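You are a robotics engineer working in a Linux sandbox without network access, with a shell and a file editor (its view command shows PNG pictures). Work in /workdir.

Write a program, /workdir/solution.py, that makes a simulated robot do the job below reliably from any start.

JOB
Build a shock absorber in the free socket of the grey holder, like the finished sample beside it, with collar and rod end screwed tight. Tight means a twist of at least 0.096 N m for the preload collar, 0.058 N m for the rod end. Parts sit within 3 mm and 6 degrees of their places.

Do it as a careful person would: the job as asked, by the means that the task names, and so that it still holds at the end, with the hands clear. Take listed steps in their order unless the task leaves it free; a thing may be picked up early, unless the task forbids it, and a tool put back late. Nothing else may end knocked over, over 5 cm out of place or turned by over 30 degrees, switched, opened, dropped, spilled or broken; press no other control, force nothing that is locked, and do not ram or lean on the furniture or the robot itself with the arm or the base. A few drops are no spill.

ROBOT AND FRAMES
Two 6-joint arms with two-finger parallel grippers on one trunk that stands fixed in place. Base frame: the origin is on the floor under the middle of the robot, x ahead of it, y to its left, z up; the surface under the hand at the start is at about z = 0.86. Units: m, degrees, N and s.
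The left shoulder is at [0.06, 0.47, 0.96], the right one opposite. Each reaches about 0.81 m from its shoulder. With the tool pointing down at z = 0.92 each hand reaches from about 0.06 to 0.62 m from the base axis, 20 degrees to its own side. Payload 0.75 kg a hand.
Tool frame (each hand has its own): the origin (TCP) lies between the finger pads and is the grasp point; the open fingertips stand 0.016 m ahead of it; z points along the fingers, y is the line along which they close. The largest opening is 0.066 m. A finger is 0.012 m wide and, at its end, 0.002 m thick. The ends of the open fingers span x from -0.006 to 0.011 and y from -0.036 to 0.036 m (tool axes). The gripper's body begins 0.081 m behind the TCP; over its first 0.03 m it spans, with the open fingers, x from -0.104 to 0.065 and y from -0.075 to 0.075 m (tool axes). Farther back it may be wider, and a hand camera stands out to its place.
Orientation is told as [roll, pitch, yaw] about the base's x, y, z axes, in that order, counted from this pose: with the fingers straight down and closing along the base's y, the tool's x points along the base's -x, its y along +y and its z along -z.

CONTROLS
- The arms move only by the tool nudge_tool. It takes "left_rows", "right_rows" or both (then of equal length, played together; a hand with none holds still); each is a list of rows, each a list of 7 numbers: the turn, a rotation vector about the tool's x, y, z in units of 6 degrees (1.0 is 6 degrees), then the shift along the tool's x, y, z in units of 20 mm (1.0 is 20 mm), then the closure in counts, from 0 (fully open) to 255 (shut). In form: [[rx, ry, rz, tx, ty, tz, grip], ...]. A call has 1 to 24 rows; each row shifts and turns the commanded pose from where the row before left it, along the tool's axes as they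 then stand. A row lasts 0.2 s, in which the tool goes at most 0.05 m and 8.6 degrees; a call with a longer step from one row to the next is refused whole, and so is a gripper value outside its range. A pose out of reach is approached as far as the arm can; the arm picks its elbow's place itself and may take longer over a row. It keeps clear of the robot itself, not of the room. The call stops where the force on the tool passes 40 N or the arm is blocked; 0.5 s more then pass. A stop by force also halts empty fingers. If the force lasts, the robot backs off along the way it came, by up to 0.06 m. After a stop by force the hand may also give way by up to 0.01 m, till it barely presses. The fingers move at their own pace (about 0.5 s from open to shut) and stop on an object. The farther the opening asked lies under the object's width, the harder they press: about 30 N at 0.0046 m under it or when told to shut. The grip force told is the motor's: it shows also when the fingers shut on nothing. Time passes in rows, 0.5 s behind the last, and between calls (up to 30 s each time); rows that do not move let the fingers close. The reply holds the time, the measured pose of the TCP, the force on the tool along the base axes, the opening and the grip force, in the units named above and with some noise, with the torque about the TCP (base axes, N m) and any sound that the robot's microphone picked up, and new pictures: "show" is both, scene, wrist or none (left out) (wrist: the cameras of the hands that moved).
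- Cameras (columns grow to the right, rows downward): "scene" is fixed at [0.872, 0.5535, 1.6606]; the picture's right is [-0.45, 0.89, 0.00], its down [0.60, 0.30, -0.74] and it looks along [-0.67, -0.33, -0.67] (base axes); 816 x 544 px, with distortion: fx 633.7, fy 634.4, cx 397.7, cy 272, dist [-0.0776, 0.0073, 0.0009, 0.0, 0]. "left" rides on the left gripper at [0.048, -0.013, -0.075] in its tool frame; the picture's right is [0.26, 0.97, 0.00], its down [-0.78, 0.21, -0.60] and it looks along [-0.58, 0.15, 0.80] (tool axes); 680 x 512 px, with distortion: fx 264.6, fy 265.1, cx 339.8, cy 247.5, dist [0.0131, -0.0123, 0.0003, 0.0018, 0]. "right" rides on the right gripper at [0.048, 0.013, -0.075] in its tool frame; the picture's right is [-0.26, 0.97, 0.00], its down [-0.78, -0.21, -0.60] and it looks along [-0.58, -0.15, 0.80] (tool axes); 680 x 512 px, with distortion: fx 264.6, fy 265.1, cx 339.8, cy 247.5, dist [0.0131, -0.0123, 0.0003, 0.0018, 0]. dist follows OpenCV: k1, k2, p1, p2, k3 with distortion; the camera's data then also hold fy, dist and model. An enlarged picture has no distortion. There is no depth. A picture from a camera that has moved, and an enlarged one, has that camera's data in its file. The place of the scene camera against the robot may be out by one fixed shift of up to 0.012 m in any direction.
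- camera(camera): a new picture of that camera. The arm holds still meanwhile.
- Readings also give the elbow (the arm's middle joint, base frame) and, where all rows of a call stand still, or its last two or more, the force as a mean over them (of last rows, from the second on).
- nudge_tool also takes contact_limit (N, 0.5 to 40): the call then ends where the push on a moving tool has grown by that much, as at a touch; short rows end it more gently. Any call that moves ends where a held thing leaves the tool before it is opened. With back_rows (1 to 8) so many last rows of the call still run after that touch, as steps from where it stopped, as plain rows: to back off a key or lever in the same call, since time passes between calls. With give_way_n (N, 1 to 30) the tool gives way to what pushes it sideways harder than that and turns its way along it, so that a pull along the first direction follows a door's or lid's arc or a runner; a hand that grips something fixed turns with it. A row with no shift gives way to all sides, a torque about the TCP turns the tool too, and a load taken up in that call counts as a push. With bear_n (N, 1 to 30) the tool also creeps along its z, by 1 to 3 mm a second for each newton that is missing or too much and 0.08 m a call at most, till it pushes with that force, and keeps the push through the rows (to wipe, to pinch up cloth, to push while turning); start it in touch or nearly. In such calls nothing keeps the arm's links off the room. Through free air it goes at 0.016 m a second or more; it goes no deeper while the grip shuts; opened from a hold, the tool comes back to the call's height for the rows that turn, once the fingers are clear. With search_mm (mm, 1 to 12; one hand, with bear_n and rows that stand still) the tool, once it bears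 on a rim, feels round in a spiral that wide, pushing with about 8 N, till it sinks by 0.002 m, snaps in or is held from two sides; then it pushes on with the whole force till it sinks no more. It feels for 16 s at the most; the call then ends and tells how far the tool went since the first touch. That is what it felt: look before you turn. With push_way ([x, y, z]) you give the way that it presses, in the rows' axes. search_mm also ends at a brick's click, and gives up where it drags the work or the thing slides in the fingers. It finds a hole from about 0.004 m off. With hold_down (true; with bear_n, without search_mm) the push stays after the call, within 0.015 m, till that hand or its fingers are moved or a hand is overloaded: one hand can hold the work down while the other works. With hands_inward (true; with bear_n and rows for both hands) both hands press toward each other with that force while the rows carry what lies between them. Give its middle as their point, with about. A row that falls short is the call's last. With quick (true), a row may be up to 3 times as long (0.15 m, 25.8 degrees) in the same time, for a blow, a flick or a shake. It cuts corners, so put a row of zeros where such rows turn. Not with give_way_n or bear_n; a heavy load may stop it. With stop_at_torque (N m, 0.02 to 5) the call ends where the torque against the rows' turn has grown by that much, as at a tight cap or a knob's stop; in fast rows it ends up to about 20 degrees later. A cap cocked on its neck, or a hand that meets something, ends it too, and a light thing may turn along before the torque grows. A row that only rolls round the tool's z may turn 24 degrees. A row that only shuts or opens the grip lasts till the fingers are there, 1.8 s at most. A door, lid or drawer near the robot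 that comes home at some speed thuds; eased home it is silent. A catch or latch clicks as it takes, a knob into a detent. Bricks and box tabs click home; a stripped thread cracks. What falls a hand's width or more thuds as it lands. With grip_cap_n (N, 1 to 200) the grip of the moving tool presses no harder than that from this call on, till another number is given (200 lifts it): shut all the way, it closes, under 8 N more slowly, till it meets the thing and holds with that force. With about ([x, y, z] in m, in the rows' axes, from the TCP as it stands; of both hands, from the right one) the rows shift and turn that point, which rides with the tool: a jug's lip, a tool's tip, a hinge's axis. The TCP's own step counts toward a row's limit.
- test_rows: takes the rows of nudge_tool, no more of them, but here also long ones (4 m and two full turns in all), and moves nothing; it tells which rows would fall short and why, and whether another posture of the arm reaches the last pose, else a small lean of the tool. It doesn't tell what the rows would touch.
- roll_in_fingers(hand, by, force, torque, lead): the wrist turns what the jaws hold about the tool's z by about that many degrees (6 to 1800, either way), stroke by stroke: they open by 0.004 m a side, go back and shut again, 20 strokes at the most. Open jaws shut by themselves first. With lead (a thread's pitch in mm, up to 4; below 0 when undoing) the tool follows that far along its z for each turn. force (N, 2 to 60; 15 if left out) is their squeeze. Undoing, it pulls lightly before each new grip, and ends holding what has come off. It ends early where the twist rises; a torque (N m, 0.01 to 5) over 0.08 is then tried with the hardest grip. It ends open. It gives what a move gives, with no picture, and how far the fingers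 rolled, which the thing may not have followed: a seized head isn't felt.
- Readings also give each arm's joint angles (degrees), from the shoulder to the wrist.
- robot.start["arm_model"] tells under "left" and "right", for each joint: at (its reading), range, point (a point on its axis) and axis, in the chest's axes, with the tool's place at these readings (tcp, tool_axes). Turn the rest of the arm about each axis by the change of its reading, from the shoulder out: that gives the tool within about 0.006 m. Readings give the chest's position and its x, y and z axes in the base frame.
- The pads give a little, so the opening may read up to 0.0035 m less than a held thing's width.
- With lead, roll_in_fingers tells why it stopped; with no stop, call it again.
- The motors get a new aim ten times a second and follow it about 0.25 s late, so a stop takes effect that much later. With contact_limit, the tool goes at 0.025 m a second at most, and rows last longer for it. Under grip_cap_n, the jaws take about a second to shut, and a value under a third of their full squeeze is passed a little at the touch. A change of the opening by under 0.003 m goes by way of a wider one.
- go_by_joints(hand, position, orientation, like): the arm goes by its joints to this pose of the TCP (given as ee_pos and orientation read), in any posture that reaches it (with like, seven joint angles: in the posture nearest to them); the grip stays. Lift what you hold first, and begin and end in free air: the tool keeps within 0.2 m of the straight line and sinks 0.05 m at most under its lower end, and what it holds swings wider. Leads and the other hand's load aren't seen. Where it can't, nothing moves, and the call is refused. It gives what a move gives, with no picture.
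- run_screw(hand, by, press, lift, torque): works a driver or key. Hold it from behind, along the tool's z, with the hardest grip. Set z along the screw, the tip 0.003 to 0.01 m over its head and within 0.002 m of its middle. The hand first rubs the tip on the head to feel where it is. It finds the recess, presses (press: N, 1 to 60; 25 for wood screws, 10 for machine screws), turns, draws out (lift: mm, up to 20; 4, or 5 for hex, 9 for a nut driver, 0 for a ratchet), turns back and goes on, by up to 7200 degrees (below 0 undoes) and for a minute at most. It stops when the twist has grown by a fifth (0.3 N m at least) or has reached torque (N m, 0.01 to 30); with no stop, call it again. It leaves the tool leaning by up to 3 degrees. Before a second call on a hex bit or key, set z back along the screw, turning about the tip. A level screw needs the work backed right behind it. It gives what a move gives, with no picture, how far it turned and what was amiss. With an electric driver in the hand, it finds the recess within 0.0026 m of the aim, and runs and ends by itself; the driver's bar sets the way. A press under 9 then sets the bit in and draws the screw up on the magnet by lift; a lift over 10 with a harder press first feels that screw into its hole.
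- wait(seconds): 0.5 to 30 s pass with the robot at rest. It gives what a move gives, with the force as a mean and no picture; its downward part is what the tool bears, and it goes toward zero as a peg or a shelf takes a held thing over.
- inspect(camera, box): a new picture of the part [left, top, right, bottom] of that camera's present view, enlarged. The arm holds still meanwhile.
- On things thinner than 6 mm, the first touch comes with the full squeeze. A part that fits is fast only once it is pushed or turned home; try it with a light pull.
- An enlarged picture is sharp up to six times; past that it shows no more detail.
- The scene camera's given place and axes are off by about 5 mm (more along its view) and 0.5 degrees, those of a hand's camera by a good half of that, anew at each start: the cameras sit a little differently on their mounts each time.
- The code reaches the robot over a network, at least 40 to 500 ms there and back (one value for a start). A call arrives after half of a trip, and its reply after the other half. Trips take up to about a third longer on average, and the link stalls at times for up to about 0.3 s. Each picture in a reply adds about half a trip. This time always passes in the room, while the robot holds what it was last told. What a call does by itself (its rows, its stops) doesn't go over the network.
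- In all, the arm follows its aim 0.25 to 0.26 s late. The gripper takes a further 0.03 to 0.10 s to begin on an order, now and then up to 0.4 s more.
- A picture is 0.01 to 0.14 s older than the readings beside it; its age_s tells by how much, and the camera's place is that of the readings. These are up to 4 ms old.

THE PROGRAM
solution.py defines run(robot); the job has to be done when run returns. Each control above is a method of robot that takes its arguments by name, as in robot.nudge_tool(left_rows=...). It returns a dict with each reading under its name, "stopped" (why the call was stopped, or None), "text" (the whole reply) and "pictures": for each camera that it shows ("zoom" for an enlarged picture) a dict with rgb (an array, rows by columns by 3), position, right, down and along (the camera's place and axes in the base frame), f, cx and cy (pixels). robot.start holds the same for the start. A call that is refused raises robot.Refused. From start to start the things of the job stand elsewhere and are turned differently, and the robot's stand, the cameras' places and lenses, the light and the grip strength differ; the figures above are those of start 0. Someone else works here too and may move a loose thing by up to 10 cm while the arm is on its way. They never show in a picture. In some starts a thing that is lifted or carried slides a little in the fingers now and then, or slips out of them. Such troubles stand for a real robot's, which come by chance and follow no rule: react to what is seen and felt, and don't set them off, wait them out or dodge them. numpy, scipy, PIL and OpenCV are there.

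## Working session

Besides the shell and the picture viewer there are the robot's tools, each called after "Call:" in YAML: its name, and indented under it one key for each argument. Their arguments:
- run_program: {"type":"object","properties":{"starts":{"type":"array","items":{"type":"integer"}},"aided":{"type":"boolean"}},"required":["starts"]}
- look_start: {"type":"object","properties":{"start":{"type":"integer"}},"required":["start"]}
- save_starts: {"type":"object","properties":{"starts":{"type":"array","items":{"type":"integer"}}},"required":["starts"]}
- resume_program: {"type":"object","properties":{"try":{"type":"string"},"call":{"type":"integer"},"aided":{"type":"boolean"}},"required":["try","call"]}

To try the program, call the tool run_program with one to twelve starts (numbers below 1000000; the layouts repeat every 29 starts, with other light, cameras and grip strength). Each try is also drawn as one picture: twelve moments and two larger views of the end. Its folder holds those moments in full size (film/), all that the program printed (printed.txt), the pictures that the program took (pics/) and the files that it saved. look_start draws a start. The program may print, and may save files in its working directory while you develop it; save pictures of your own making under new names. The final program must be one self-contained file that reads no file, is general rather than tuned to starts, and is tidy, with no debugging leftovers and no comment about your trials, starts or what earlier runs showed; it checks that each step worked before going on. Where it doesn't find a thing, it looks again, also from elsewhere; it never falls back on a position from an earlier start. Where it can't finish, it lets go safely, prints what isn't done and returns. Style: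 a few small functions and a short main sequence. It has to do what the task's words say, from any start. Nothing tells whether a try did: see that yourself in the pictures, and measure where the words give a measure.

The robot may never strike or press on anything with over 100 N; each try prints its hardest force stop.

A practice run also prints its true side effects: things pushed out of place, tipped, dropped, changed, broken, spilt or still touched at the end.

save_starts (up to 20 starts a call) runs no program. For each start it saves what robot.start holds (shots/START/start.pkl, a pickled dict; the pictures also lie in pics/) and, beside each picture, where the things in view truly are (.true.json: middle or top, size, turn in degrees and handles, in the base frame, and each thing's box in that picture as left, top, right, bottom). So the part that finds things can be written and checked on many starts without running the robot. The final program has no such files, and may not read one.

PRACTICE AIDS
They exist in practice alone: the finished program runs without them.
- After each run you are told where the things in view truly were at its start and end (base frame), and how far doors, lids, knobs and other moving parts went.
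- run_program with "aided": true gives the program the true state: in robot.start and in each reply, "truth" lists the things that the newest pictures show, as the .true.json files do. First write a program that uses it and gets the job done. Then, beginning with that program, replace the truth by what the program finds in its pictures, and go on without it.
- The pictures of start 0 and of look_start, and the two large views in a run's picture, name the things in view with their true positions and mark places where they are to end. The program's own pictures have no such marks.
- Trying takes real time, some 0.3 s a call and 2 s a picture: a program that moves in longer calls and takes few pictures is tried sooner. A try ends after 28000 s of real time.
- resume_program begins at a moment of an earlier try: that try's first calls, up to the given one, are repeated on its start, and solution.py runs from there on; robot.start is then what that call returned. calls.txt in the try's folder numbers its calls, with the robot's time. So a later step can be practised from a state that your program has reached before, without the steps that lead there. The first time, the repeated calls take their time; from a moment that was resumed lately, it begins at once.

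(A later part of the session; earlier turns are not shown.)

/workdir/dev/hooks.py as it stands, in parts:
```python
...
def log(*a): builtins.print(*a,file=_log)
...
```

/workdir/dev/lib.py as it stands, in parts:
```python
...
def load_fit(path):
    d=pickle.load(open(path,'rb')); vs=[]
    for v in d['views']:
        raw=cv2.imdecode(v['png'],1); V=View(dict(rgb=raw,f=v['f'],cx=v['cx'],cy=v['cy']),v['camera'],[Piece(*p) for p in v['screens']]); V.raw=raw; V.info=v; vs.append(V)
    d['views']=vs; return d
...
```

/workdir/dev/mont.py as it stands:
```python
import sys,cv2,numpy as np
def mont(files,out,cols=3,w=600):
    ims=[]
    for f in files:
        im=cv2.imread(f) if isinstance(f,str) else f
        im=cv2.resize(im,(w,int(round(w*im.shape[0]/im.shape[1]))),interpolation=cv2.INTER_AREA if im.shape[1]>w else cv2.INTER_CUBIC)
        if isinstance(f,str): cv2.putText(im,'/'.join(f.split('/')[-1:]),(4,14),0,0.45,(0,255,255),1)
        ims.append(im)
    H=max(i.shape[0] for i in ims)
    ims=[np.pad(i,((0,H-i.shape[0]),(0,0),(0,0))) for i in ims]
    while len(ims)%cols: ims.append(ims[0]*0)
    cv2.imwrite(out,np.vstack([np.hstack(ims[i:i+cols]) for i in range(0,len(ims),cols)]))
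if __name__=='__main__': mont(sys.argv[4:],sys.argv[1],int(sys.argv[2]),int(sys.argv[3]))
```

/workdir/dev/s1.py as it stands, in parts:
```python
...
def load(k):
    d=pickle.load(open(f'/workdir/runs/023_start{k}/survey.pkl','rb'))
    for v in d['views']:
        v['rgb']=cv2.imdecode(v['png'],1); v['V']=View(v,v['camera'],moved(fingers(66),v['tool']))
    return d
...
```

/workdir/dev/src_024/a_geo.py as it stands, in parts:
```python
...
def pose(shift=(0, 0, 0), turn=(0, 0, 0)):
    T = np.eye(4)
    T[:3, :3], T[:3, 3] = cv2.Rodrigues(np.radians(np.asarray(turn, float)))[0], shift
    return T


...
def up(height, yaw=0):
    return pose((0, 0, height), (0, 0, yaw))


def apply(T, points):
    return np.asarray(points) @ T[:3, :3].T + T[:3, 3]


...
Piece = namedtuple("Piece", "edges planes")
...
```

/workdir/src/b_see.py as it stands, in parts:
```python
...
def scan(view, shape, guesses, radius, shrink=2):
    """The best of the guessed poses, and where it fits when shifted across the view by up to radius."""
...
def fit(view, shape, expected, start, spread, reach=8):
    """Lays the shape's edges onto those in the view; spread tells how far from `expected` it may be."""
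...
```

```bash
cd /workdir; cat src/d_arm.py src/e_plan.py; cat dev/hooks.py
```

```text
# ---------------------------------------------------------------- arms

JOINTS = [0, 1, 3, 4, 5, 6]
SAG = np.array([0, 2.05, 1.5, 5, 3, 0])  # how far a joint gives under the hand, per metre of lever
STICK = np.array([0.12, 0.65, 0.1, 0, 0, 0])  # how far friction lets a joint trail its command
FINGERS_DOWN = pose(turn=(0, 180, 0))
CORNER = np.array([9.5, 0, 15.8])  # the lower corner of a leaning hand's fingertips, tool frame
OPEN, BENCH = 66, 860


def hand_pose(point, heading, lean):
    """The tool with its fingertips' lower corner at the point, leaning forward along the heading."""
    return pose(point, (0, 0, heading)) @ pose(turn=(0, -lean, 0)) @ FINGERS_DOWN @ pose(-CORNER)


def heading_of(T):
    return np.degrees(np.arctan2(-T[0, 1], T[1, 1]))


def between(A, B, shift=25, turn=6):
    """Evenly spaced poses from A, which is left out, to B."""
    x = twist(inv(A) @ B)
    count = max(1, int(np.ceil(max(norm(x[:3]) / shift, norm(x[3:]) / turn))))
    return [A @ screw(x * (i + 1) / count) for i in range(count)]


def zoom_box(picture, camera, points, margin):
    """The part of a camera's picture that holds these points with a margin (mm) round them."""
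    seen = apply(inv(camera), points)
    depth = np.maximum(seen[:, 2:], 20)
    uv = [picture["cx"], picture["cy"]] + picture["f"] * seen[:, :2] / depth
    size, pad = np.array(picture["rgb"].shape[1::-1]), margin * picture["f"] / depth
    low, high = np.clip((uv - pad).min(0), 0, size), np.clip((uv + pad).max(0), 0, size)
    extent = size * np.clip(((high - low) / size).max(), 1 / 6, 1)
    corner = np.clip((low + high - extent) / 2, 0, size - extent)
    return [int(v) for v in (*corner, *(corner + extent))]


class Arm:
    """One arm: turns poses in the work frame into rows, and readings into poses in the work frame."""

    def __init__(self, robot, hand):
        start, model = robot.start, robot.start["arm_model"][hand]
        self.robot, self.hand, self.side = robot, hand, 1 if hand == "left" else -1
        chest = 1000 * np.array(start["chest position"])
        self.axes, self.pivots = unit(np.array(model["axis"])[JOINTS]), 1000 * np.array(model["point"])[JOINTS] + chest
        self.zero, self.range = np.array(model["at"])[JOINTS], np.array(model["range"])[JOINTS].T
        self.tool_zero = pose(1000 * np.array(model["tcp"]) + chest,
                              Rotation.from_matrix(np.transpose(model["tool_axes"])).as_rotvec(degrees=True))
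        self.stand, self.offsets, self.mount, self.sightings = up(-BENCH), np.zeros(6), np.eye(4), []
        self.bias, self.way, self.grip, self.lens = np.zeros(6), np.zeros(6), OPEN, start["pictures"][hand]
        self.read(start)
        self.told_camera = inv(self.reading) @ camera_pose(self.lens)
        self.command = self.forward(self.q + self.sag(self.q))[0]

    def forward(self, q):
        """The tool's pose in the base frame, and its twist per degree of each joint."""
        T, axes, pivots = np.eye(4), [], []
        for axis, pivot, angle in zip(self.axes, self.pivots, q - self.zero):
            axes.append(T[:3, :3] @ axis)
            pivots.append(apply(T, pivot))
            step = pose(turn=axis * angle)
            step[:3, 3] = pivot - apply(step, pivot)
            T = T @ step
        T = T @ self.tool_zero
        return T, np.c_[np.radians(np.cross(axes, T[:3, 3] - np.array(pivots))), axes].T

    def backward(self, T, q):
        for _ in range(25):
            now, jacobian = self.forward(q)
            error = np.r_[T[:3, 3] - now[:3, 3], twist(T @ inv(now))[3:]]
            step = np.linalg.solve(jacobian.T @ jacobian + 1e-4 * np.eye(6), jacobian.T @ error)
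            q = q + step * min(1, 20 / (abs(step).max() + 1e-9))
            if abs(step).max() < 1e-3:
                break
        return q

    def sag(self, q):
        T, jacobian = self.forward(q)
        weight = T[:3, :3] @ [-20, 0, -110]
        return SAG * (np.degrees(jacobian[2]) + np.cross(jacobian[3:].T, weight)[:, 2]) / 1000

    def tool(self, q=None):
        return self.stand @ self.forward((self.q if q is None else q) + self.offsets)[0]

    def joints(self, T, near):
        return self.backward(inv(self.stand) @ T, near + self.offsets) - self.offsets

    def read(self, reply):
        turn = Rotation.from_euler("xyz", reply[self.hand + "_orientation"], degrees=True).as_rotvec(degrees=True)
        self.reading = pose(1000 * np.array(reply[self.hand + "_ee_pos"]), turn) @ FINGERS_DOWN
        self.q = self.backward(self.reading, np.array(reply[self.hand + "_joint angles"])[JOINTS])
        self.opening, self.reply = 1000 * reply[self.hand + "_opening"], reply

    def lead(self, q):
        """How far the command has to lie beyond these joint angles for the arm to get there."""
        return self.sag(q) + self.bias + STICK * self.way

    def send(self, commands, grip=None, **options):
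        """Plays commanded base-frame poses as rows."""
        self.grip = self.grip if grip is None else grip
        while commands:
            chain = [self.command]
            for T in commands:
                chain += between(chain[-1], T, 48, 8.4)
            chain, commands = chain[:25], chain[25:]
            steps = [twist(inv(A) @ B) for A, B in zip(chain, chain[1:])]
            rows = [[*(x[3:] / 6), *(x[:3] / 20), max(255 * (1 - self.grip / 65.9), 0)] for x in steps]
            self.read(self.robot.nudge_tool(**{self.hand + "_rows": np.array(rows).tolist()}, **options))
            cut_short = self.reply["stopped"] or "out of reach" in self.reply["text"]
            self.command = self.forward(self.q + self.lead(self.q))[0] if cut_short else chain[-1]
            if self.reply["stopped"]:
                raise Trouble(self.reply["stopped"])

    def follow(self, path, grip=None, free=True):
        """Moves the tool through work-frame poses; a free move also teaches how far the joints fall short."""
        q, commands = self.q, []
        for T in path:
            q, last = self.joints(T, q), q
            self.way = np.where(abs(q - last) > 0.08, np.sign(q - last), self.way)
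            commands.append(self.forward(q + self.lead(q))[0])
        self.send(commands, grip)
        if free:
            self.bias = np.clip(self.bias + 0.4 * np.clip(q - self.q, -1.5, 1.5), -2.5, 2.5)

    def hold_on(self):
        """Makes the next move go on from the present command without a jump."""
        self.bias = np.clip(self.bias + self.backward(self.command, self.q) - self.q - self.lead(self.q), -2.5, 2.5)

    def move(self, T, stride, grip=None):
        self.follow(between(self.tool(), T, stride), grip)

    def edge(self, shift):
        """Shifts the tool by a few mm from its command; the level part goes by the joints that stick least."""
        q = self.backward(self.command, self.q)
        jacobian, ease = self.forward(q)[1], np.array([0, 0, 0.15, 1, 1, 0])
        level = self.stand[:3, :3] @ jacobian[:3] * ease * [[1], [1], [0.3]]
        step = ease * np.linalg.lstsq(np.r_[level, 0.2 * np.eye(6)], np.r_[shift[:2], np.zeros(7)], rcond=None)[0]
        step += np.linalg.solve(jacobian, np.r_[self.stand[2, :3] * shift[2], 0, 0, 0])
        if step[1] * self.way[1] < 0:
            step[1], self.way[1] = step[1] - 1.6 * STICK[1] * self.way[1], -self.way[1]
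        goal = self.forward(q + np.clip(step, -5, 5))[0]
        self.send([goal @ up(0, 1), goal])  # the roll makes the arm heed a small step

    def settle(self, point, goal, within, height=np.inf, tries=8):
        """Brings a point of the tool frame near a goal, sideways and in height; each step lands a little off."""
        for _ in range(tries):
            error = goal - apply(self.tool(), point)
            if norm(error[:2]) < within and abs(error[2]) < height:
                break
            self.edge(np.clip(0.7 * error * [1, 1, abs(error[2]) > height], -5, 5))

    def sink(self, point, goal, stride):
        """Lowers a point of the tool frame to a goal, keeping it over the goal; tells whether it got there."""
        lag = 0
        while lag < 16 and (lag < 3 or self.reply[self.hand + "_ft_force"][2] < 6):
            error = goal - apply(self.tool(), point)
            if error[2] > -0.8:
                return True
            step = max(error[2], -stride)
            self.edge(np.r_[np.clip(0.6 * error[:2], -1, 1), step])
            lag = max(lag - step - (goal - apply(self.tool(), point) - error)[2], 0)
        return False

    def set_grip(self, opening, force=200, rows=3):
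        self.send([self.command] * rows, opening, grip_cap_n=force)

    def torque(self, waits=0):
        """The clockwise torque (N m) that the fingers put on an upright thing, as a mean over some waits."""
        replies = [self.robot.wait(seconds=0.5) for _ in range(waits)] or [self.reply]
        moment = np.mean([reply[self.hand + "_moment"] for reply in replies], 0)
        return moment @ self.reading[:3, 2] / self.reading[2, 2]  # the last joint has the least friction

    def swing(self, T):
        """A free move by the joints to a base-frame pose, which also makes the command known again."""
        angles = Rotation.from_matrix((T @ FINGERS_DOWN)[:3, :3]).as_euler("xyz", degrees=True)
        self.read(self.robot.go_by_joints(hand=self.hand, position=(T[:3, 3] / 1000).tolist(), orientation=angles.tolist(),
                                          like=list(self.robot.start[self.hand + "_joint angles"])))
        self.command, self.bias = T, np.zeros(6)

    def look(self, points, margin, screens=()):
        """A view from the hand's camera, enlarged round these work-frame points."""
        tool = self.tool()
        box = zoom_box(self.lens, tool @ self.mount @ self.told_camera, np.reshape(points, (-1, 3)), margin)
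        picture = self.robot.inspect(camera=self.hand, box=box)["pictures"]["zoom"]
        camera = tool @ self.mount @ inv(self.reading) @ camera_pose(picture)
        return View(picture, camera, [*moved(fingers(self.opening), tool), *screens])

    def find_mount(self):
        """Measures from the open fingers how the camera sits on the hand."""
        tool, shape = self.tool(), fingers(self.opening)
        view = self.look(apply(tool, [(0, y, z) for y in (-35, 35) for z in (16, -12)]), 12)
        view.screens = []
        start = scan(view, shape, [tool @ pose((x, 0, z)) for x in (-4, 0, 4) for z in (-5, 0, 5)], 10)[1]
        found = fit(view, shape, tool, start, [4, 4, 4, 0.2, 0.2, 0.2])
        return found._replace(pose=inv(found.pose) @ tool @ self.mount)

    def measure(self, shape, guesses, span, radius, spread, screens=(), enough=0.55):
        """Looks for a shape near the guessed poses, and farther off if it fits badly there."""
        best = None
        for radius, spread in ((radius, spread), (radius + 10, np.multiply(spread, [4, 4, 3, 2, 2, 1]))):
            view = self.look(apply(guesses[0], [(0, 0, z) for z in span]), 17 + radius, screens)
            found = fit(view, shape, *scan(view, shape, guesses, radius), spread)
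            best = found if best is None or found.score > best.score + 0.05 else best
            if best.score > enough:
                break
        return best

    def see(self, part, guesses, *more, **options):
        turned = [T @ up(0, yaw) for T in guesses for yaw in part.yaws]
        return self.measure(part.shape, turned, (part.foot, part.height), *more, **options)

    def sight(self, radius, screens=()):
        """Looks at the holder to learn where the hand truly is; tells whether it was there."""
        view = self.look([(x, y, z) for x in (-30, 30) for y, z in ((-100, 0), (30, 0), (-72, 140))], 5 + radius / 2, screens)
        ray, doubt = unit(view.camera[:3, 3] - [0, 0, 40]), radius / 20
        guesses = [up(40) @ pose(ray * nearer * doubt, ray * roll * doubt) @ up(-40)
                   for roll in (0, -2, 2, -4, 4) for nearer in (0, -12, 12)]
        found = fit(view, HOLDER, np.eye(4), scan(view, HOLDER, guesses, radius, 3)[1], [30] * 3 + [5] * 3, 12)
        if found.score > 0.5:
            self.learn(inv(found.pose) @ self.tool(), found.doubt)
        return found.score > 0.5

    def learn(self, tool, doubt):
        """Takes in where the tool was seen to be, and refits the joints' offsets and the arm's stand."""
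        weight = np.linalg.cholesky(inv(doubt + np.diag([0.5, 0.5, 0.5, 0.2, 0.2, 0.2]) ** 2)).T
        self.sightings.append((self.q, inv(tool), weight))
        usual = np.array([0.5, 0.4, 0.4, 2, 1.5, 2.5, 200, 200, 4, 0.4, 0.4, 3])
        upright = pose([*inv(self.stand)[:2, 3], BENCH])

        def errors(x):
            stand = inv(upright @ screw(x[6:]))
            seen = [w @ twist(stand @ self.forward(q + x[:6])[0] @ back) for q, back, w in self.sightings]
            return np.r_[np.ravel(seen), x / usual]

        x = least_squares(errors, np.r_[self.offsets, np.zeros(6)], method="lm").x
        x = least_squares(errors, x, loss="soft_l1", x_scale=usual, max_nfev=10).x
        self.offsets, self.stand = x[:6], inv(upright @ screw(x[6:]))
        local = np.diag([1.2, 1.2, 1.2, 0.35, 0.35, 0.35]) ** 2
        self.stand = screw(local @ inv(local + doubt) @ twist(tool @ inv(self.tool()))) @ self.stand


# ---------------------------------------------------------------- keeping clear

def hand_points(opening):
    """Points all over the hand in the tool frame: fingers, rail, both camera housings and wrist."""
    points = [(x, side * (opening / 2 + y), 15.8 - back)
              for back in range(0, 91, 10) for side in (1, -1) for y in (0, min(2 + 0.4 * back, 30))
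              for x in (-2 - 0.33 * back, 3, 35 if 55 < back < 85 else 10 + 0.2 * back)]
    points += [(x, y, z) for x in (-35, 0, 35) for y in range(-75, 76, 15) for z in (-81, -96, -111)]
    points += [(x, y, z) for x in (-104, -80, -55, 50, 65) for y in range(-30, 31, 15) for z in (-70, -90, -111)]
    return np.r_[points, *(ring(45, z, 12) for z in (-130, -160, -190))]


def gap(points, posts):
    """The least distance of these points from upright posts, each given as x, y, radius and height."""
    x, y, radius, height = np.transpose(posts)[:, :, None]
    aside, above = np.hypot(points[:, 0] - x, points[:, 1] - y) - radius, points[:, 2] - height
    return np.where((aside > 0) & (above > 0), np.hypot(aside, above), np.maximum(aside, above)).min()


def room(arm, T, points, posts):
    """The margin (mm) of a tool pose to the posts and the bench, to the arm's reach and to a straight wrist."""
    tool, placed = inv(arm.stand) @ T, apply(T, points)
    wrist = apply(tool, [0, 0, -200]) - arm.pivots[1]
    slope = np.arcsin(wrist[2] / norm(wrist)) - np.arccos(min(norm(wrist) / 606, 1))
    out = unit(wrist * [1, 1, 0])
    bend = tool[:3, 2] @ (np.sin(slope) * out - np.cos(slope) * UP) + 0.35 * abs(tool[:3, 2] @ np.cross(UP, out))
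    return min(gap(placed, posts), placed[points[:, 2] < -50, 2].min(),
               602 - norm(wrist), norm(wrist[:2]) - 130, 90 * (bend - 0.24))


def outward(arm, point):
    """The heading from the arm's shoulder to a point."""
    x, y, _ = point - apply(arm.stand, arm.pivots[1])
    return np.degrees(np.arctan2(y, x))


def ahead(heading):
    return apply(up(0, heading), [1, 0, 0])


def glide(A, B, stride=30):
    """Tool poses from A to B on which the wrist goes straight and the hand turns by way of facing ahead."""
    wrists, turn = apply(A, [0, 0, -200]), heading_of(B) - heading_of(A)
    shift, tilt = apply(B, [0, 0, -200]) - wrists, twist(inv(A) @ up(0, -turn) @ B)[3:]
    count = int(max(norm(shift) / stride, norm((B - A)[:3, 3]) / stride, (abs(turn) + norm(tilt)) / 7)) + 1
    level = pose(-wrists) @ A @ up(-200)
    return [pose(wrists + t * shift, (0, 0, t * turn)) @ level @ pose(turn=t * tilt) @ up(200)
            for t in np.arange(1, count + 1) / count]


def route(arm, start, goal, posts, points):
    """The shortest way that keeps clear of the posts: out and up, across, down and in."""
    ends = [(T, room(arm, T, points, posts)) for T in (start, goal)]

    def lack(A, B):
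        return max(0, *(min(25, *(margin + 0.2 * norm((T - end)[:3, 3]) for end, margin in ends)) - room(arm, T, points, posts)
                        for T in glide(A, B, 15)))

    def exits(T):
        back = unit(T[:3, 2] * [1, 1, 0])
        shifts = {(max(height - T[2, 3], 0), distance) for height in (0, 80, 120, 160, 200, 250) for distance in (0, 50, 110)}
        turns = [pose(rise * UP - distance * back) @ T for rise, distance in shifts]
        return [(A, lack(T, A), norm((A - T)[:3, 3])) for A in turns]

    choices = [(A, B, max(a, b), near + far + norm((A - B)[:3, 3])) for A, a, near in exits(start) for B, b, far in exits(goal)]
    best = np.inf, None, None, None
    for A, B, worst, length in sorted(choices, key=lambda c: 30 * c[2] + c[3]):
        if 30 * worst + length >= best[0]:
            break
        worst = max(worst, lack(A, B))
        best = min(best, (30 * worst + length, worst, A, B), key=lambda entry: entry[0])
    _, worst, A, B = best
    if worst > 14:
        raise Trouble(f"the {arm.hand} hand has no clear way")
    return glide(start, A) + glide(A, B) + glide(B, goal)
import pickle,os,time,sys,types,builtins,functools,traceback
_m=types.ModuleType('devtypes'); sys.modules['devtypes']=_m; _m.Piece=Piece; Piece.__module__='devtypes'
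_log=open('log.txt','w',buffering=1)
def log(*a): builtins.print(*a,file=_log)
np.set_printoptions(suppress=True,linewidth=220,precision=1)
_fit=fit; _N=[0]
def draw(view,shape,T):
    im=np.clip(view.rgb,0,255).astype(np.uint8)[...,::-1].copy()
    for u in view.edges(shape,T)[0]: cv2.circle(im,tuple(np.round(u*16).astype(int)),14,(0,255,0),-1,cv2.LINE_AA,4)
    return im
def label(shape):
    for k,v in globals().items():
        if v is shape and k.isupper(): return k
    return 'BUILD' if len(shape)>=len(BODY) and shape[0].planes.shape==BODY[0].planes.shape and np.allclose(shape[0].planes,BODY[0].planes) else 'FINGERS'
def fit(view,shape,expected,start,spread,reach=8):
    f=_fit(view,shape,expected,start,spread,reach); _N[0]+=1
    who=next((fr.name for fr in traceback.extract_stack()[::-1] if fr.name not in('fit','measure','see','g')),'')
    log(f'  fit{_N[0]:03d} {who} {label(shape)} {f.score:.2f} off',twist(inv(expected)@f.pose),'at',f.pose[:3,3])
    cv2.imwrite(f'fit{_N[0]:03d}.jpg',draw(view,shape,f.pose))
    pickle.dump(dict(shape=[tuple(p) for p in shape] if label(shape) in('BUILD','FINGERS') else None,label=label(shape),who=who,pose=f.pose,expected=expected,start=start,spread=spread,score=f.score,views=[pack(view)]),open(f'fit{_N[0]:03d}.pkl','wb'))
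    return f
def pack(v): return dict(png=cv2.imencode('.png',v.picture['rgb'])[1],f=v.f,cx=v.centre[0],cy=v.centre[1],camera=v.camera,screens=[tuple(p) for p in v.screens],**getattr(v,'info',{}))
_init=View.__init__
def _keep(s,picture,*a): _init(s,picture,*a); s.picture=picture
View.__init__=_keep
_look=Arm.look
def _look2(s,*a):
    v=_look(s,*a); v.info=dict(tool=s.tool(),opening=s.opening,hand=s.hand,mount=s.mount,q=s.q); return v
Arm.look=_look2
def state(arm):
    o=arm.reply;h=arm.hand
    return f"{h[0]} n={arm.robot.n} t={o['t']:.0f} corner {apply(arm.tool(),CORNER)} F {o[h+'_ft_force']} open {arm.opening:.1f} q {arm.q.round().astype(int)}"
def spy(owner,name,show):
    f=owner[name] if isinstance(owner,dict) else getattr(owner,name)
    def g(*a,**k):
        try: r=f(*a,**k)
        except Trouble as e:
            if not getattr(e,'told',0): e.told=1; log('!! TROUBLE in',name,':',e); builtins.print('trouble:',str(e)[:90])
            raise
        s=show(r,*a,**k)
        if s is not None: log(name,s)
        return r
    owner.__setitem__(name,g) if isinstance(owner,dict) else setattr(owner,name,g)
G=globals()
def _lp(r,view,part,area):
    if not hasattr(view,'saved'): view.saved=1; pickle.dump(dict(views=[pack(view)]),open(f'wide{_N[0]:03d}.pkl','wb'))
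    return part.name+' '+str(r[:4,:2].round().astype(int).tolist())
spy(G,'likely_places',_lp)
spy(G,'plan_way',lambda w,b,p,*a:f"--- {p.name} {w.arm.hand} lean {w.lean} take {w.take} put {w.put} margin {w.margin:.0f} {a[1:]}")
spy(G,'plan_strokes',lambda r,*a:f"{r[0].hand} {r[1:]}")
spy(G,'route',lambda r,arm,s,g,posts,pts:f"{len(r)} rows least room {min(room(arm,T,pts,posts) for T in r):.0f} ends {room(arm,s,pts,posts):.0f} {room(arm,g,pts,posts):.0f}")
spy(G,'turn',lambda r,arm,p,spot,start,end,lean,tq:f"{start:.0f}>{r[0]:.0f} {'STUCK' if r[1] else ''} tq {[round(float(x),2) for x in tq[-3:]]} idle {np.median(tq):.2f} off {apply(arm.tool(),CORNER)-spot}")
spy(Arm,'torque',lambda r,arm,waits=0:f"mean {r:.2f} open {arm.opening:.1f} grip {arm.reply[arm.hand+'_grip_force']}" if waits else None)
spy(Arm,'sink',lambda r,arm,p,g,s:f"{r} err {apply(arm.tool(),p)-g} "+state(arm))
spy(Arm,'settle',lambda r,arm,p,g,w,*a,**k:f"err {apply(arm.tool(),p)-g}" if w!=2 else None)
spy(Arm,'send',lambda *a,**k:None)
spy(Arm,'learn',lambda r,arm,*a:f"{arm.hand} offsets {arm.offsets} origin {twist(inv(arm.stand))}")
spy(Bench,'travel',lambda r,b,arm,g,*a,**k:f"err {(arm.tool()-g)[:3,3]} "+state(arm))
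spy(Bench,'seated',lambda r,b,arm,p,h:f"{p.name} {twist(r)}")
spy(Carry,'check',lambda r,c,*a:f"held {twist(c.held)} open {c.arm.opening:.1f}")
for n in('find','set_in','set_down','pick'): spy(Carry,n,lambda *a,**k:None)
for n in('find_holder','calibrate'): spy(Bench,n,lambda *a,**k:None)
for n in('tighten','bring'): spy(G,n,lambda *a,**k:None)
class Counted:
    def __init__(s,r): s.r=r; s.n=0; s.start=r.start; s.Refused=r.Refused
    def __getattr__(s,k):
        f=getattr(s.r,k)
        def g(**kw):
            try: o=f(**kw)
            except s.Refused as e: log('!! REFUSED',k,e); builtins.print('refused',k); raise
            s.n+=1
            extra=[l for l in o.get('text','').splitlines() if not any(l.startswith(x+':') for x in o)]
            if k!='inspect' and (extra or o.get('stopped')) and k!='wait': log('   >>',s.n,k,o.get('stopped'),extra)
            return o
        return g
def save(bench,name):
    r=bench.robot
    d=dict(job={k:v for k,v in vars(bench).items() if k not in('robot','arms','carry')},arms=[{k:v for k,v in vars(a).items() if k!='robot'} for a in bench.arms],start=r.start,n=r.n,N=_N[0])
    pickle.dump(d,open(f'{name}.pkl','wb')); log('== saved',name,'at call',r.n,'real %.0f'%(time.time()-_T0),'cpu %.0f'%time.process_time())
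def restore(robot,path):
    d=pickle.load(open(path,'rb')); robot.start=d['start']; robot.n=d['n']; _N[0]=d['N']; b=Bench.__new__(Bench); vars(b).update(d['job']); b.robot=robot; b.arms=[]; b.carry=None
    for v in d['arms']: a=Arm.__new__(Arm); vars(a).update(v); a.robot=robot; b.arms.append(a)
    return b
_T0=time.time(); _mount=mount
def mount(bench,part):
    save(bench,'before_'+part.name.split()[-1]); _mount(bench,part)
_run=run
def run(robot): _run(Counted(robot)); log('== end real %.0f'%(time.time()-_T0),'cpu %.0f'%time.process_time())
```

```bash
cd /workdir; cat dev/lib.py; cat dev/sc.py; cat dev/mk.py; ls dev; ls runs | tail -15; cat dev/mock.py
```

```text
import glob,pickle,json,sys,time
for f in sorted(glob.glob('/workdir/src/[a-y]_*.py')): exec(compile(open(f).read(),f,'exec'))
np.set_printoptions(suppress=True,linewidth=220,precision=2)
from mont import mont
def draw(view,items,k=1,raw=None):
    im=np.clip(view.rgb if raw is None else raw,0,255).astype(np.uint8)[...,::-1].copy()
    if k!=1: im=cv2.resize(im,None,fx=k,fy=k,interpolation=cv2.INTER_CUBIC)
    for (shape,T),col in zip(items,[(0,255,0),(255,0,255),(255,255,0),(0,0,255)]*3):
        for u in view.edges(shape,T)[0]: cv2.circle(im,tuple(np.round(((u+.5)*k-.5)*16).astype(int)),16,col,-1,cv2.LINE_AA,4)
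    return im
def tool_pose(o,h):
    T=pose(1000*np.array(o[h+'_ee_pos'])); T[:3,:3]=Rotation.from_euler('xyz',o[h+'_orientation'],degrees=True).as_matrix()@np.diag([-1.,1,-1]); return T
def pic(png):
    j=json.load(open(png[:-4]+'.json')); j['rgb']=cv2.imread(png)[...,::-1].copy(); return j
def zooms(run): return sorted(glob.glob(f'/workdir/runs/{run}/pics/*_zoom.png'))
def load_fit(path):
    d=pickle.load(open(path,'rb')); vs=[]
    for v in d['views']:
        raw=cv2.imdecode(v['png'],1); V=View(dict(rgb=raw,f=v['f'],cx=v['cx'],cy=v['cy']),v['camera'],[Piece(*p) for p in v['screens']]); V.raw=raw; V.info=v; vs.append(V)
    d['views']=vs; return d
def crop(view,shape,T,pad=25,size=420,dots=True):
    uv=view.pixels(apply(T,np.concatenate([p.edges[:,0] for p in shape]))); c=(uv.min(0)+uv.max(0))/2; r=(uv.max(0)-uv.min(0)).max()/2+pad; k=size/(2*r)
    M=np.array([[k,0,size/2-k*c[0]],[0,k,size/2-k*c[1]]]); im=cv2.warpAffine(np.clip(255*(view.raw/255.)**.7,0,255).astype(np.uint8)[...,::-1].copy(),M,(size,size),flags=cv2.INTER_CUBIC)
    if dots:
        for u in view.edges(shape,T)[0]: cv2.circle(im,tuple(np.round((M@np.r_[u,1])*16).astype(int)),20,(0,255,0),-1,cv2.LINE_AA,4)
    return im[::-1,::-1].copy()
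import sys,re,glob,collections,numpy as np
S=collections.defaultdict(list)
for pat in sys.argv[1:]:
    for f in sorted(glob.glob(f'/workdir/runs/{pat}/log.txt')):
        for l in open(f):
            m=re.match(r'\s+fit(\d+) (\S+) (\S+) ([\d.]+)',l)
            if m: S[m[2],m[3]].append((float(m[4]),f.split('/')[-2].split('start')[1]+':'+m[1]))
for k in sorted(S):
    v=sorted(S[k]); print(k[0].ljust(11),k[1].ljust(8),len(v),'med %.2f'%v[len(v)//2][0],'low',' '.join(f'{a:.2f}@{b}' for a,b in v[:5]))
import glob,sys
src=''.join(open(f).read() for f in sorted(glob.glob('/workdir/src/[a-y]_*.py')))
for t in sys.argv[1:]: src+='\n\n'+open(t).read()
open('/workdir/solution.py','w').write(src); compile(src,'solution.py','exec'); print(len(src.splitlines()),'lines')
G.pkl
T.pkl
T2.pkl
ba.py
base.py
bundle.py
cal.pkl
e1.py
e2.py
e3.py
e4.py
e5.py
e6.py
e7.py
e8.py
e9.py
fitlib.py
geo.py
hooks.py
lg.sh
lib.py
mk.py
mock.py
mont.py
p1.py
p2.py
plot.py
rect.py
s1.py
s2.pkl
s2.py
s3.py
s4.py
s5.py
s6.py
sc.py
show.py
sightings.pkl
src_021
src_024
survey.py
t1.py
t10.py
t2.py
t3.py
t4.py
t5.py
t6.py
t7.py
t8.py
t9.py
u1.py
u2.py
u3.py
v1.py
v2.py
v3.py
023_start85
024_start109
024_start89
025_start116
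025_start117
025_start118
025_start120
025_start127
025_start128
025_start133
025_start135
025_start136
025_start138
025_start140
025_start89
"""Smoke test: ideal arms, blank pictures, every fit returns what is expected."""
import sys,os,pickle,json,numpy as np,copy,time
k=sys.argv[1] if len(sys.argv)>1 else '3'
os.makedirs(f'/tmp/mock_start{k}',exist_ok=True); os.chdir(f'/tmp/mock_start{k}')
G={'__name__':'sol'}; exec(compile(open('/workdir/solution.py').read(),'solution.py','exec'),G); globals().update({k:v for k,v in G.items() if k not in('print','k','__name__')})
S=pickle.load(open(f'/workdir/shots/{k}/start.pkl','rb')); S['truth']=json.load(open(f'/workdir/shots/{k}/pics/000_scene.true.json'))['things']
G['_fit' if '_fit' in G else 'fit']=lambda view,shape,expected,start,spread,reach=8: Fit(expected,.8,np.diag([.1]*6)**2)
G['scan']=lambda view,shape,guesses,*a,**k: (guesses[len(guesses)//2] if shape is G['BODY'] and len(guesses)==6 else guesses[3] if shape is G['BODY'] else guesses[0],)*2
TR={x['name']:1000*np.array(x['centre']) for c in('scene','left','right') for x in json.load(open(f'/workdir/shots/{k}/pics/000_{c}.true.json'))['things']}
O=TR['shock body']+[50,-88,0]
def lp(view,part,area):
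    if part is G['SAMPLE_SPRING']: return np.array([(O+[0,-72,0])*[1,1,0]])
    return np.array([(TR[part.name]-O)*[1,1,0]])
G['likely_places']=lp
G['PARTS'][:]=[p._replace(rest=p.seat) for p in G['PARTS']]
class R:
    class Refused(Exception): pass
    def __init__(s):
        s.start=S; s.o={k:v for k,v in S.items() if k!='pictures'}; s.o['stopped']=None; s.o['text']=''; s.a={h:Arm(s,h) for h in('left','right')}; s.cmd={h:a.command for h,a in s.a.items()}; s.calls=0; s.turned=0
    def put(s,h,stopped=None):
        a=s.a[h]; q=a.backward(s.cmd[h],a.q); assert np.abs(a.forward(q)[0]-s.cmd[h]).max()<3,('out of reach',h,s.cmd[h]); q=q-a.sag(q); q=a.true=np.clip(getattr(a,'true',q),q-STICK,q+STICK); a.q=q; T=a.forward(q)[0]; a.reading=T
        j=np.zeros(7); j[JOINTS]=q; s.o.update({h+'_ee_pos':list(T[:3,3]/1000),h+'_orientation':list(Rotation.from_matrix((T@FINGERS_DOWN)[:3,:3]).as_euler('xyz',degrees=True)),h+'_joint angles':list(j),'stopped':stopped}); s.calls+=1
        return dict(s.o)
    def nudge_tool(s,left_rows=None,right_rows=None,**o):
        h='left' if left_rows else 'right'; rows=np.array(left_rows or right_rows); assert 1<=len(rows)<=24 and np.isfinite(rows).all()
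        for r in rows:
            assert norm(r[:3])*6<=8.6 and norm(r[3:6])*20<=50 and 0<=r[6]<=255,r
            s.cmd[h]=s.cmd[h]@pose(r[3:6]*20,r[:3]*6); s.put(h); s.calls-=1
        s.o[h+'_opening']=max(.0659*(1-r[6]/255),getattr(s,'width',.018)); s.o['t']+=.2*len(rows)+.7
        s.turned=s.turned+1 if r[6]==255 else s.turned; s.o[h+'_moment']=[0,0,.3*(s.turned%16>12)]
        return s.put(h)
    def go_by_joints(s,hand,position,orientation,**o):
        s.cmd[hand]=pose(1000*np.array(position),Rotation.from_euler('xyz',orientation,degrees=True).as_rotvec(degrees=True))@FINGERS_DOWN; return s.put(hand)
    def inspect(s,camera,box):
        p=dict(S['pictures'][camera]); assert box[2]>box[0] and box[3]>box[1]
        if camera!='scene':
            T=s.a[camera].reading@s.a[camera].told_camera; p.update(position=T[:3,3]/1000,right=T[:3,0],down=T[:3,1],along=T[:3,2])
        s.calls+=1; return dict(s.o,pictures={'zoom':p},truth=S['truth'])
    def camera(s,camera): return dict(s.o,pictures={camera:s.inspect(camera,[0,0,1,1])['pictures']['zoom']})
    def wait(s,seconds): return dict(s.o)
r=R(); t=time.time()
try: G['run'](r)
finally: print('calls',r.calls,'robot time %.0f'%r.o['t'],'cpu %.0f'%(time.time()-t))
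```

```bash
cd /workdir/dev; cat > t11.py <<'EOF'
from lib import *
import re
rows=[]
for run in sorted(glob.glob('/workdir/runs/025_*')):
    for l in open(run+'/log.txt'):
        m=re.match(r'\s+fit(\d+) find_axis BUILD ([\d.]+)',l)
        if m:
            d=pickle.load(open(f'{run}/fit{m[1]}.pkl','rb')); T=d['pose']
            rows.append((run[-3:],m[1],float(m[2]),np.degrees(np.arccos(T[2,2])),norm(apply(T,[0,0,126])[:2]),T[2,3]))
ok=[r for r in rows if r[0]!='128']
a=np.array([r[2:] for r in ok]); print(len(a)); print(np.percentile(a,[0,1,5,25,50,75,95,99,100],axis=0))
print(sorted(ok,key=lambda r:-r[3])[:8]); print(sorted(ok,key=lambda r:r[2])[:30])
pickle.dump(rows,open('axis_rows.pkl','wb'))
EOF
python3 t11.py
```

```text
264
[[ 0.46  0.03  0.01 -0.65]
 [ 0.48  0.08  0.1  -0.55]
 [ 0.51  0.13  0.19 -0.3 ]
 [ 0.57  0.28  0.49  0.07]
 [ 0.66  0.46  0.78  0.44]
 [ 0.78  0.78  1.12  0.94]
 [ 0.86  1.33  1.82  1.23]
 [ 0.9   1.78  2.36  1.64]
 [ 0.96  1.94  2.48  1.86]]
[('t89', '059', 0.75, np.float64(1.9406901842193793), np.float64(1.4201053589740145), np.float64(1.1492676568114797)), ('116', '052', 0.85, np.float64(1.8590072568654736), np.float64(0.9937816394141223), np.float64(1.4648350799350232)), ('t89', '057', 0.72, np.float64(1.7890239574546547), np.float64(0.9857107893828819), np.float64(1.2720685068686737)), ('t89', '051', 0.7, np.float64(1.7822998514130022), np.float64(2.4013817018911907), np.float64(1.0802998391600276)), ('t89', '049', 0.68, np.float64(1.7449022468706488), np.float64(2.235809846421041), np.float64(1.0152755537482474)), ('t89', '053', 0.75, np.float64(1.7394362702915105), np.float64(2.449382454748584), np.float64(1.5464437755929235)), ('t89', '055', 0.73, np.float64(1.6609317875297247), np.float64(1.1369382890226487), np.float64(1.2118740582989684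)), ('135', '052', 0.78, np.float64(1.644346657084281), np.float64(0.9768934551621331), np.float64(0.8305153613748685))]
[('116', '116', 0.46, np.float64(0.17235195800562353), np.float64(0.5181020289732696), np.float64(0.3162080785125698)), ('138', '146', 0.47, np.float64(0.40333313043342617), np.float64(0.5310644185175906), np.float64(0.22459144015574642)), ('t89', '093', 0.47, np.float64(0.21700421177579166), np.float64(0.7780999159037496), np.float64(1.2077656661677556)), ('136', '122', 0.48, np.float64(0.3583534092027729), np.float64(1.1010698844397975), np.float64(-0.17865751727217033)), ('t89', '124', 0.48, np.float64(0.445769210885345), np.float64(0.951625174384969), np.float64(-0.3925350849127105)), ('t89', '128', 0.48, np.float64(0.45732268162019274), np.float64(0.962014929384228), np.float64(-0.608617785290057)), ('117', '130', 0.5, np.float64(0.4387384781369582), np.float64(0.2552795253840335), np.float64(0.30728467892231837)), ('136', '124', 0.5, np.float64(0.3035823929832854), np.float64(0.9180833633962918), np.float64(-0.039556708921183)), ('138', '130', 0.5, np.float64(0.4868925860049622), np.float64(0.34953780609498997), np.float64(0.22860104560726782)), ('t89', '106', 0.5, np.float64(0.7434029184289568), np.float64(0.9664617740560341), np.float64(-0.5103389824723749)), ('t89', '126', 0.5, np.float64(0.16765775818673317), np.float64(0.5925566402103223), np.float64(-0.6522094550695248)), ('116', '118', 0.51, np.float64(0.28982445635524184), np.float64(0.31980234601305696), np.float64(-0.11347863404184093)), ('138', '115', 0.51, np.float64(0.298183080516673), np.float64(0.7120068536050377), np.float64(-0.2617711818601337)), ('t89', '108', 0.51, np.float64(0.3501702049386751), np.float64(0.5329962081247943), np.float64(-0.35621057076741386)), ('t89', '114',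 0.51, np.float64(0.3648162322292761), np.float64(0.7238706689773196), np.float64(-0.28069782333379467)), ('t89', '118', 0.51, np.float64(0.34171646148455387), np.float64(0.8510950064368576), np.float64(-0.24275498287649716)), ('t89', '122', 0.51, np.float64(0.12550992530809396), np.float64(0.6010733537112467), np.float64(-0.47447358603755235)), ('t89', '130', 0.51, np.float64(0.3325367573733827), np.float64(0.4411672200630722), np.float64(-0.6243668610670545)), ('116', '124', 0.52, np.float64(0.6521288955990187), np.float64(0.45296199174590734), np.float64(-0.11929221910451433)), ('136', '120', 0.52, np.float64(0.6006525927724924), np.float64(1.2524486878461776), np.float64(0.36266298014516773)), ('t89', '091', 0.52, np.float64(0.10191098305233212), np.float64(0.7951603745919991), np.float64(0.8057341160214752)), ('t89', '112', 0.52, np.float64(0.44770663989587), np.float64(0.9062997148968148), np.float64(-0.3699238857554085)), ('127', '136', 0.53, np.float64(0.28931677846947573), np.float64(0.177896199865042), np.float64(-0.11092706133703487)), ('127', '138', 0.53, np.float64(0.4508187702483273), np.float64(0.6261448377689004), np.float64(-0.17996122295649297)), ('136', '102', 0.53, np.float64(0.5833246841045155), np.float64(1.5788778540994464), np.float64(0.3383611179807594)), ('t89', '120', 0.53, np.float64(0.22293284404984298), np.float64(0.6674854613450106), np.float64(-0.31639057334722415)), ('136', '116', 0.54, np.float64(0.3921882911126936), np.float64(1.2333016097402085), np.float64(0.24130537574000718)), ('138', '103', 0.54, np.float64(0.49537288565606846), np.float64(0.5429448464102015), np.float64(0.4897065578553945)), ('138', '142', 0.54, np.float64(0.26260869581688395), np.float64(0.11068815137207781), np.float64(0.2061765532578218)), ('138', '148', 0.54,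 np.float64(0.4129346568917167), np.float64(0.2799235349154385), np.float64(-0.0580471277411283))]
```

```bash
cd /workdir/dev; cat > t12.py <<'EOF'
from lib import *
rows=pickle.load(open('axis_rows.pkl','rb'))
sel=sorted([r for r in rows if r[0]!='128'],key=lambda r:r[2])[:24]+[r for r in rows if r[0]=='128' and r[2]<.5][:14]
for r in sel:
    run='025_start'+r[0].lstrip('t'); d=load_fit(f'/workdir/runs/{run}/fit{r[1]}.pkl'); v=d['views'][0]; shape=[Piece(*p) for p in d['shape']]
    t=time.time()
    G=[up(17)@pose(turn=(a,b,0))@up(-16) for a,b in product((0,-2,2,-4,4,-6,6),repeat=2)]
    f=fit(v,shape,*scan(v,shape,G,3),[1.5,1.5,1.5,1,1,2])
    print(r[0],r[1],'was %.2f top %.1f'%(r[2],r[4]),'now %.2f top %.1f'%(f.score,norm(apply(f.pose,[0,0,126])[:2])),'%.1fs'%(time.time()-t))
EOF
python3 t12.py
```

```text
116 116 was 0.46 top 0.5 now 0.46 top 0.5 0.4s
138 146 was 0.47 top 0.5 now 0.47 top 0.9 0.4s
t89 093 was 0.47 top 0.8 now 0.48 top 1.0 0.3s
136 122 was 0.48 top 1.1 now 0.49 top 1.1 0.4s
t89 124 was 0.48 top 1.0 now 0.48 top 1.0 0.4s
t89 128 was 0.48 top 1.0 now 0.50 top 1.0 0.4s
117 130 was 0.50 top 0.3 now 0.49 top 0.3 0.4s
136 124 was 0.50 top 0.9 now 0.50 top 1.0 0.4s
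138 130 was 0.50 top 0.3 now 0.51 top 0.3 0.4s
t89 106 was 0.50 top 1.0 now 0.49 top 1.0 0.4s
t89 126 was 0.50 top 0.6 now 0.50 top 0.6 0.4s
116 118 was 0.51 top 0.3 now 0.56 top 0.3 0.4s
138 115 was 0.51 top 0.7 now 0.41 top 3.8 0.2s
t89 108 was 0.51 top 0.5 now 0.51 top 0.5 0.4s
t89 114 was 0.51 top 0.7 now 0.52 top 0.7 0.4s
t89 118 was 0.51 top 0.9 now 0.51 top 0.8 0.4s
t89 122 was 0.51 top 0.6 now 0.53 top 0.6 0.4s
t89 130 was 0.51 top 0.4 now 0.51 top 0.5 0.4s
116 124 was 0.52 top 0.5 now 0.53 top 0.3 0.4s
136 120 was 0.52 top 1.3 now 0.50 top 1.4 0.4s
t89 091 was 0.52 top 0.8 now 0.54 top 1.5 0.3s
t89 112 was 0.52 top 0.9 now 0.51 top 0.9 0.4s
127 136 was 0.53 top 0.2 now 0.54 top 0.2 0.4s
127 138 was 0.53 top 0.6 now 0.55 top 0.5 0.4s
128 123 was 0.24 top 2.7 now 0.52 top 11.1 0.4s
128 124 was 0.33 top 10.5 now 0.52 top 11.1 0.4s
128 193 was 0.32 top 2.6 now 0.53 top 10.5 0.4s
128 194 was 0.46 top 7.9 now 0.53 top 10.3 0.4s
128 197 was 0.27 top 1.3 now 0.53 top 10.5 0.4s
128 198 was 0.33 top 2.5 now 0.48 top 10.8 0.4s
128 246 was 0.33 top 2.3 now 0.56 top 11.0 0.4s
128 247 was 0.44 top 9.3 now 0.60 top 11.1 0.4s
128 250 was 0.25 top 2.2 now 0.50 top 10.6 0.4s
128 251 was 0.33 top 2.2 now 0.49 top 11.0 0.4s
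```

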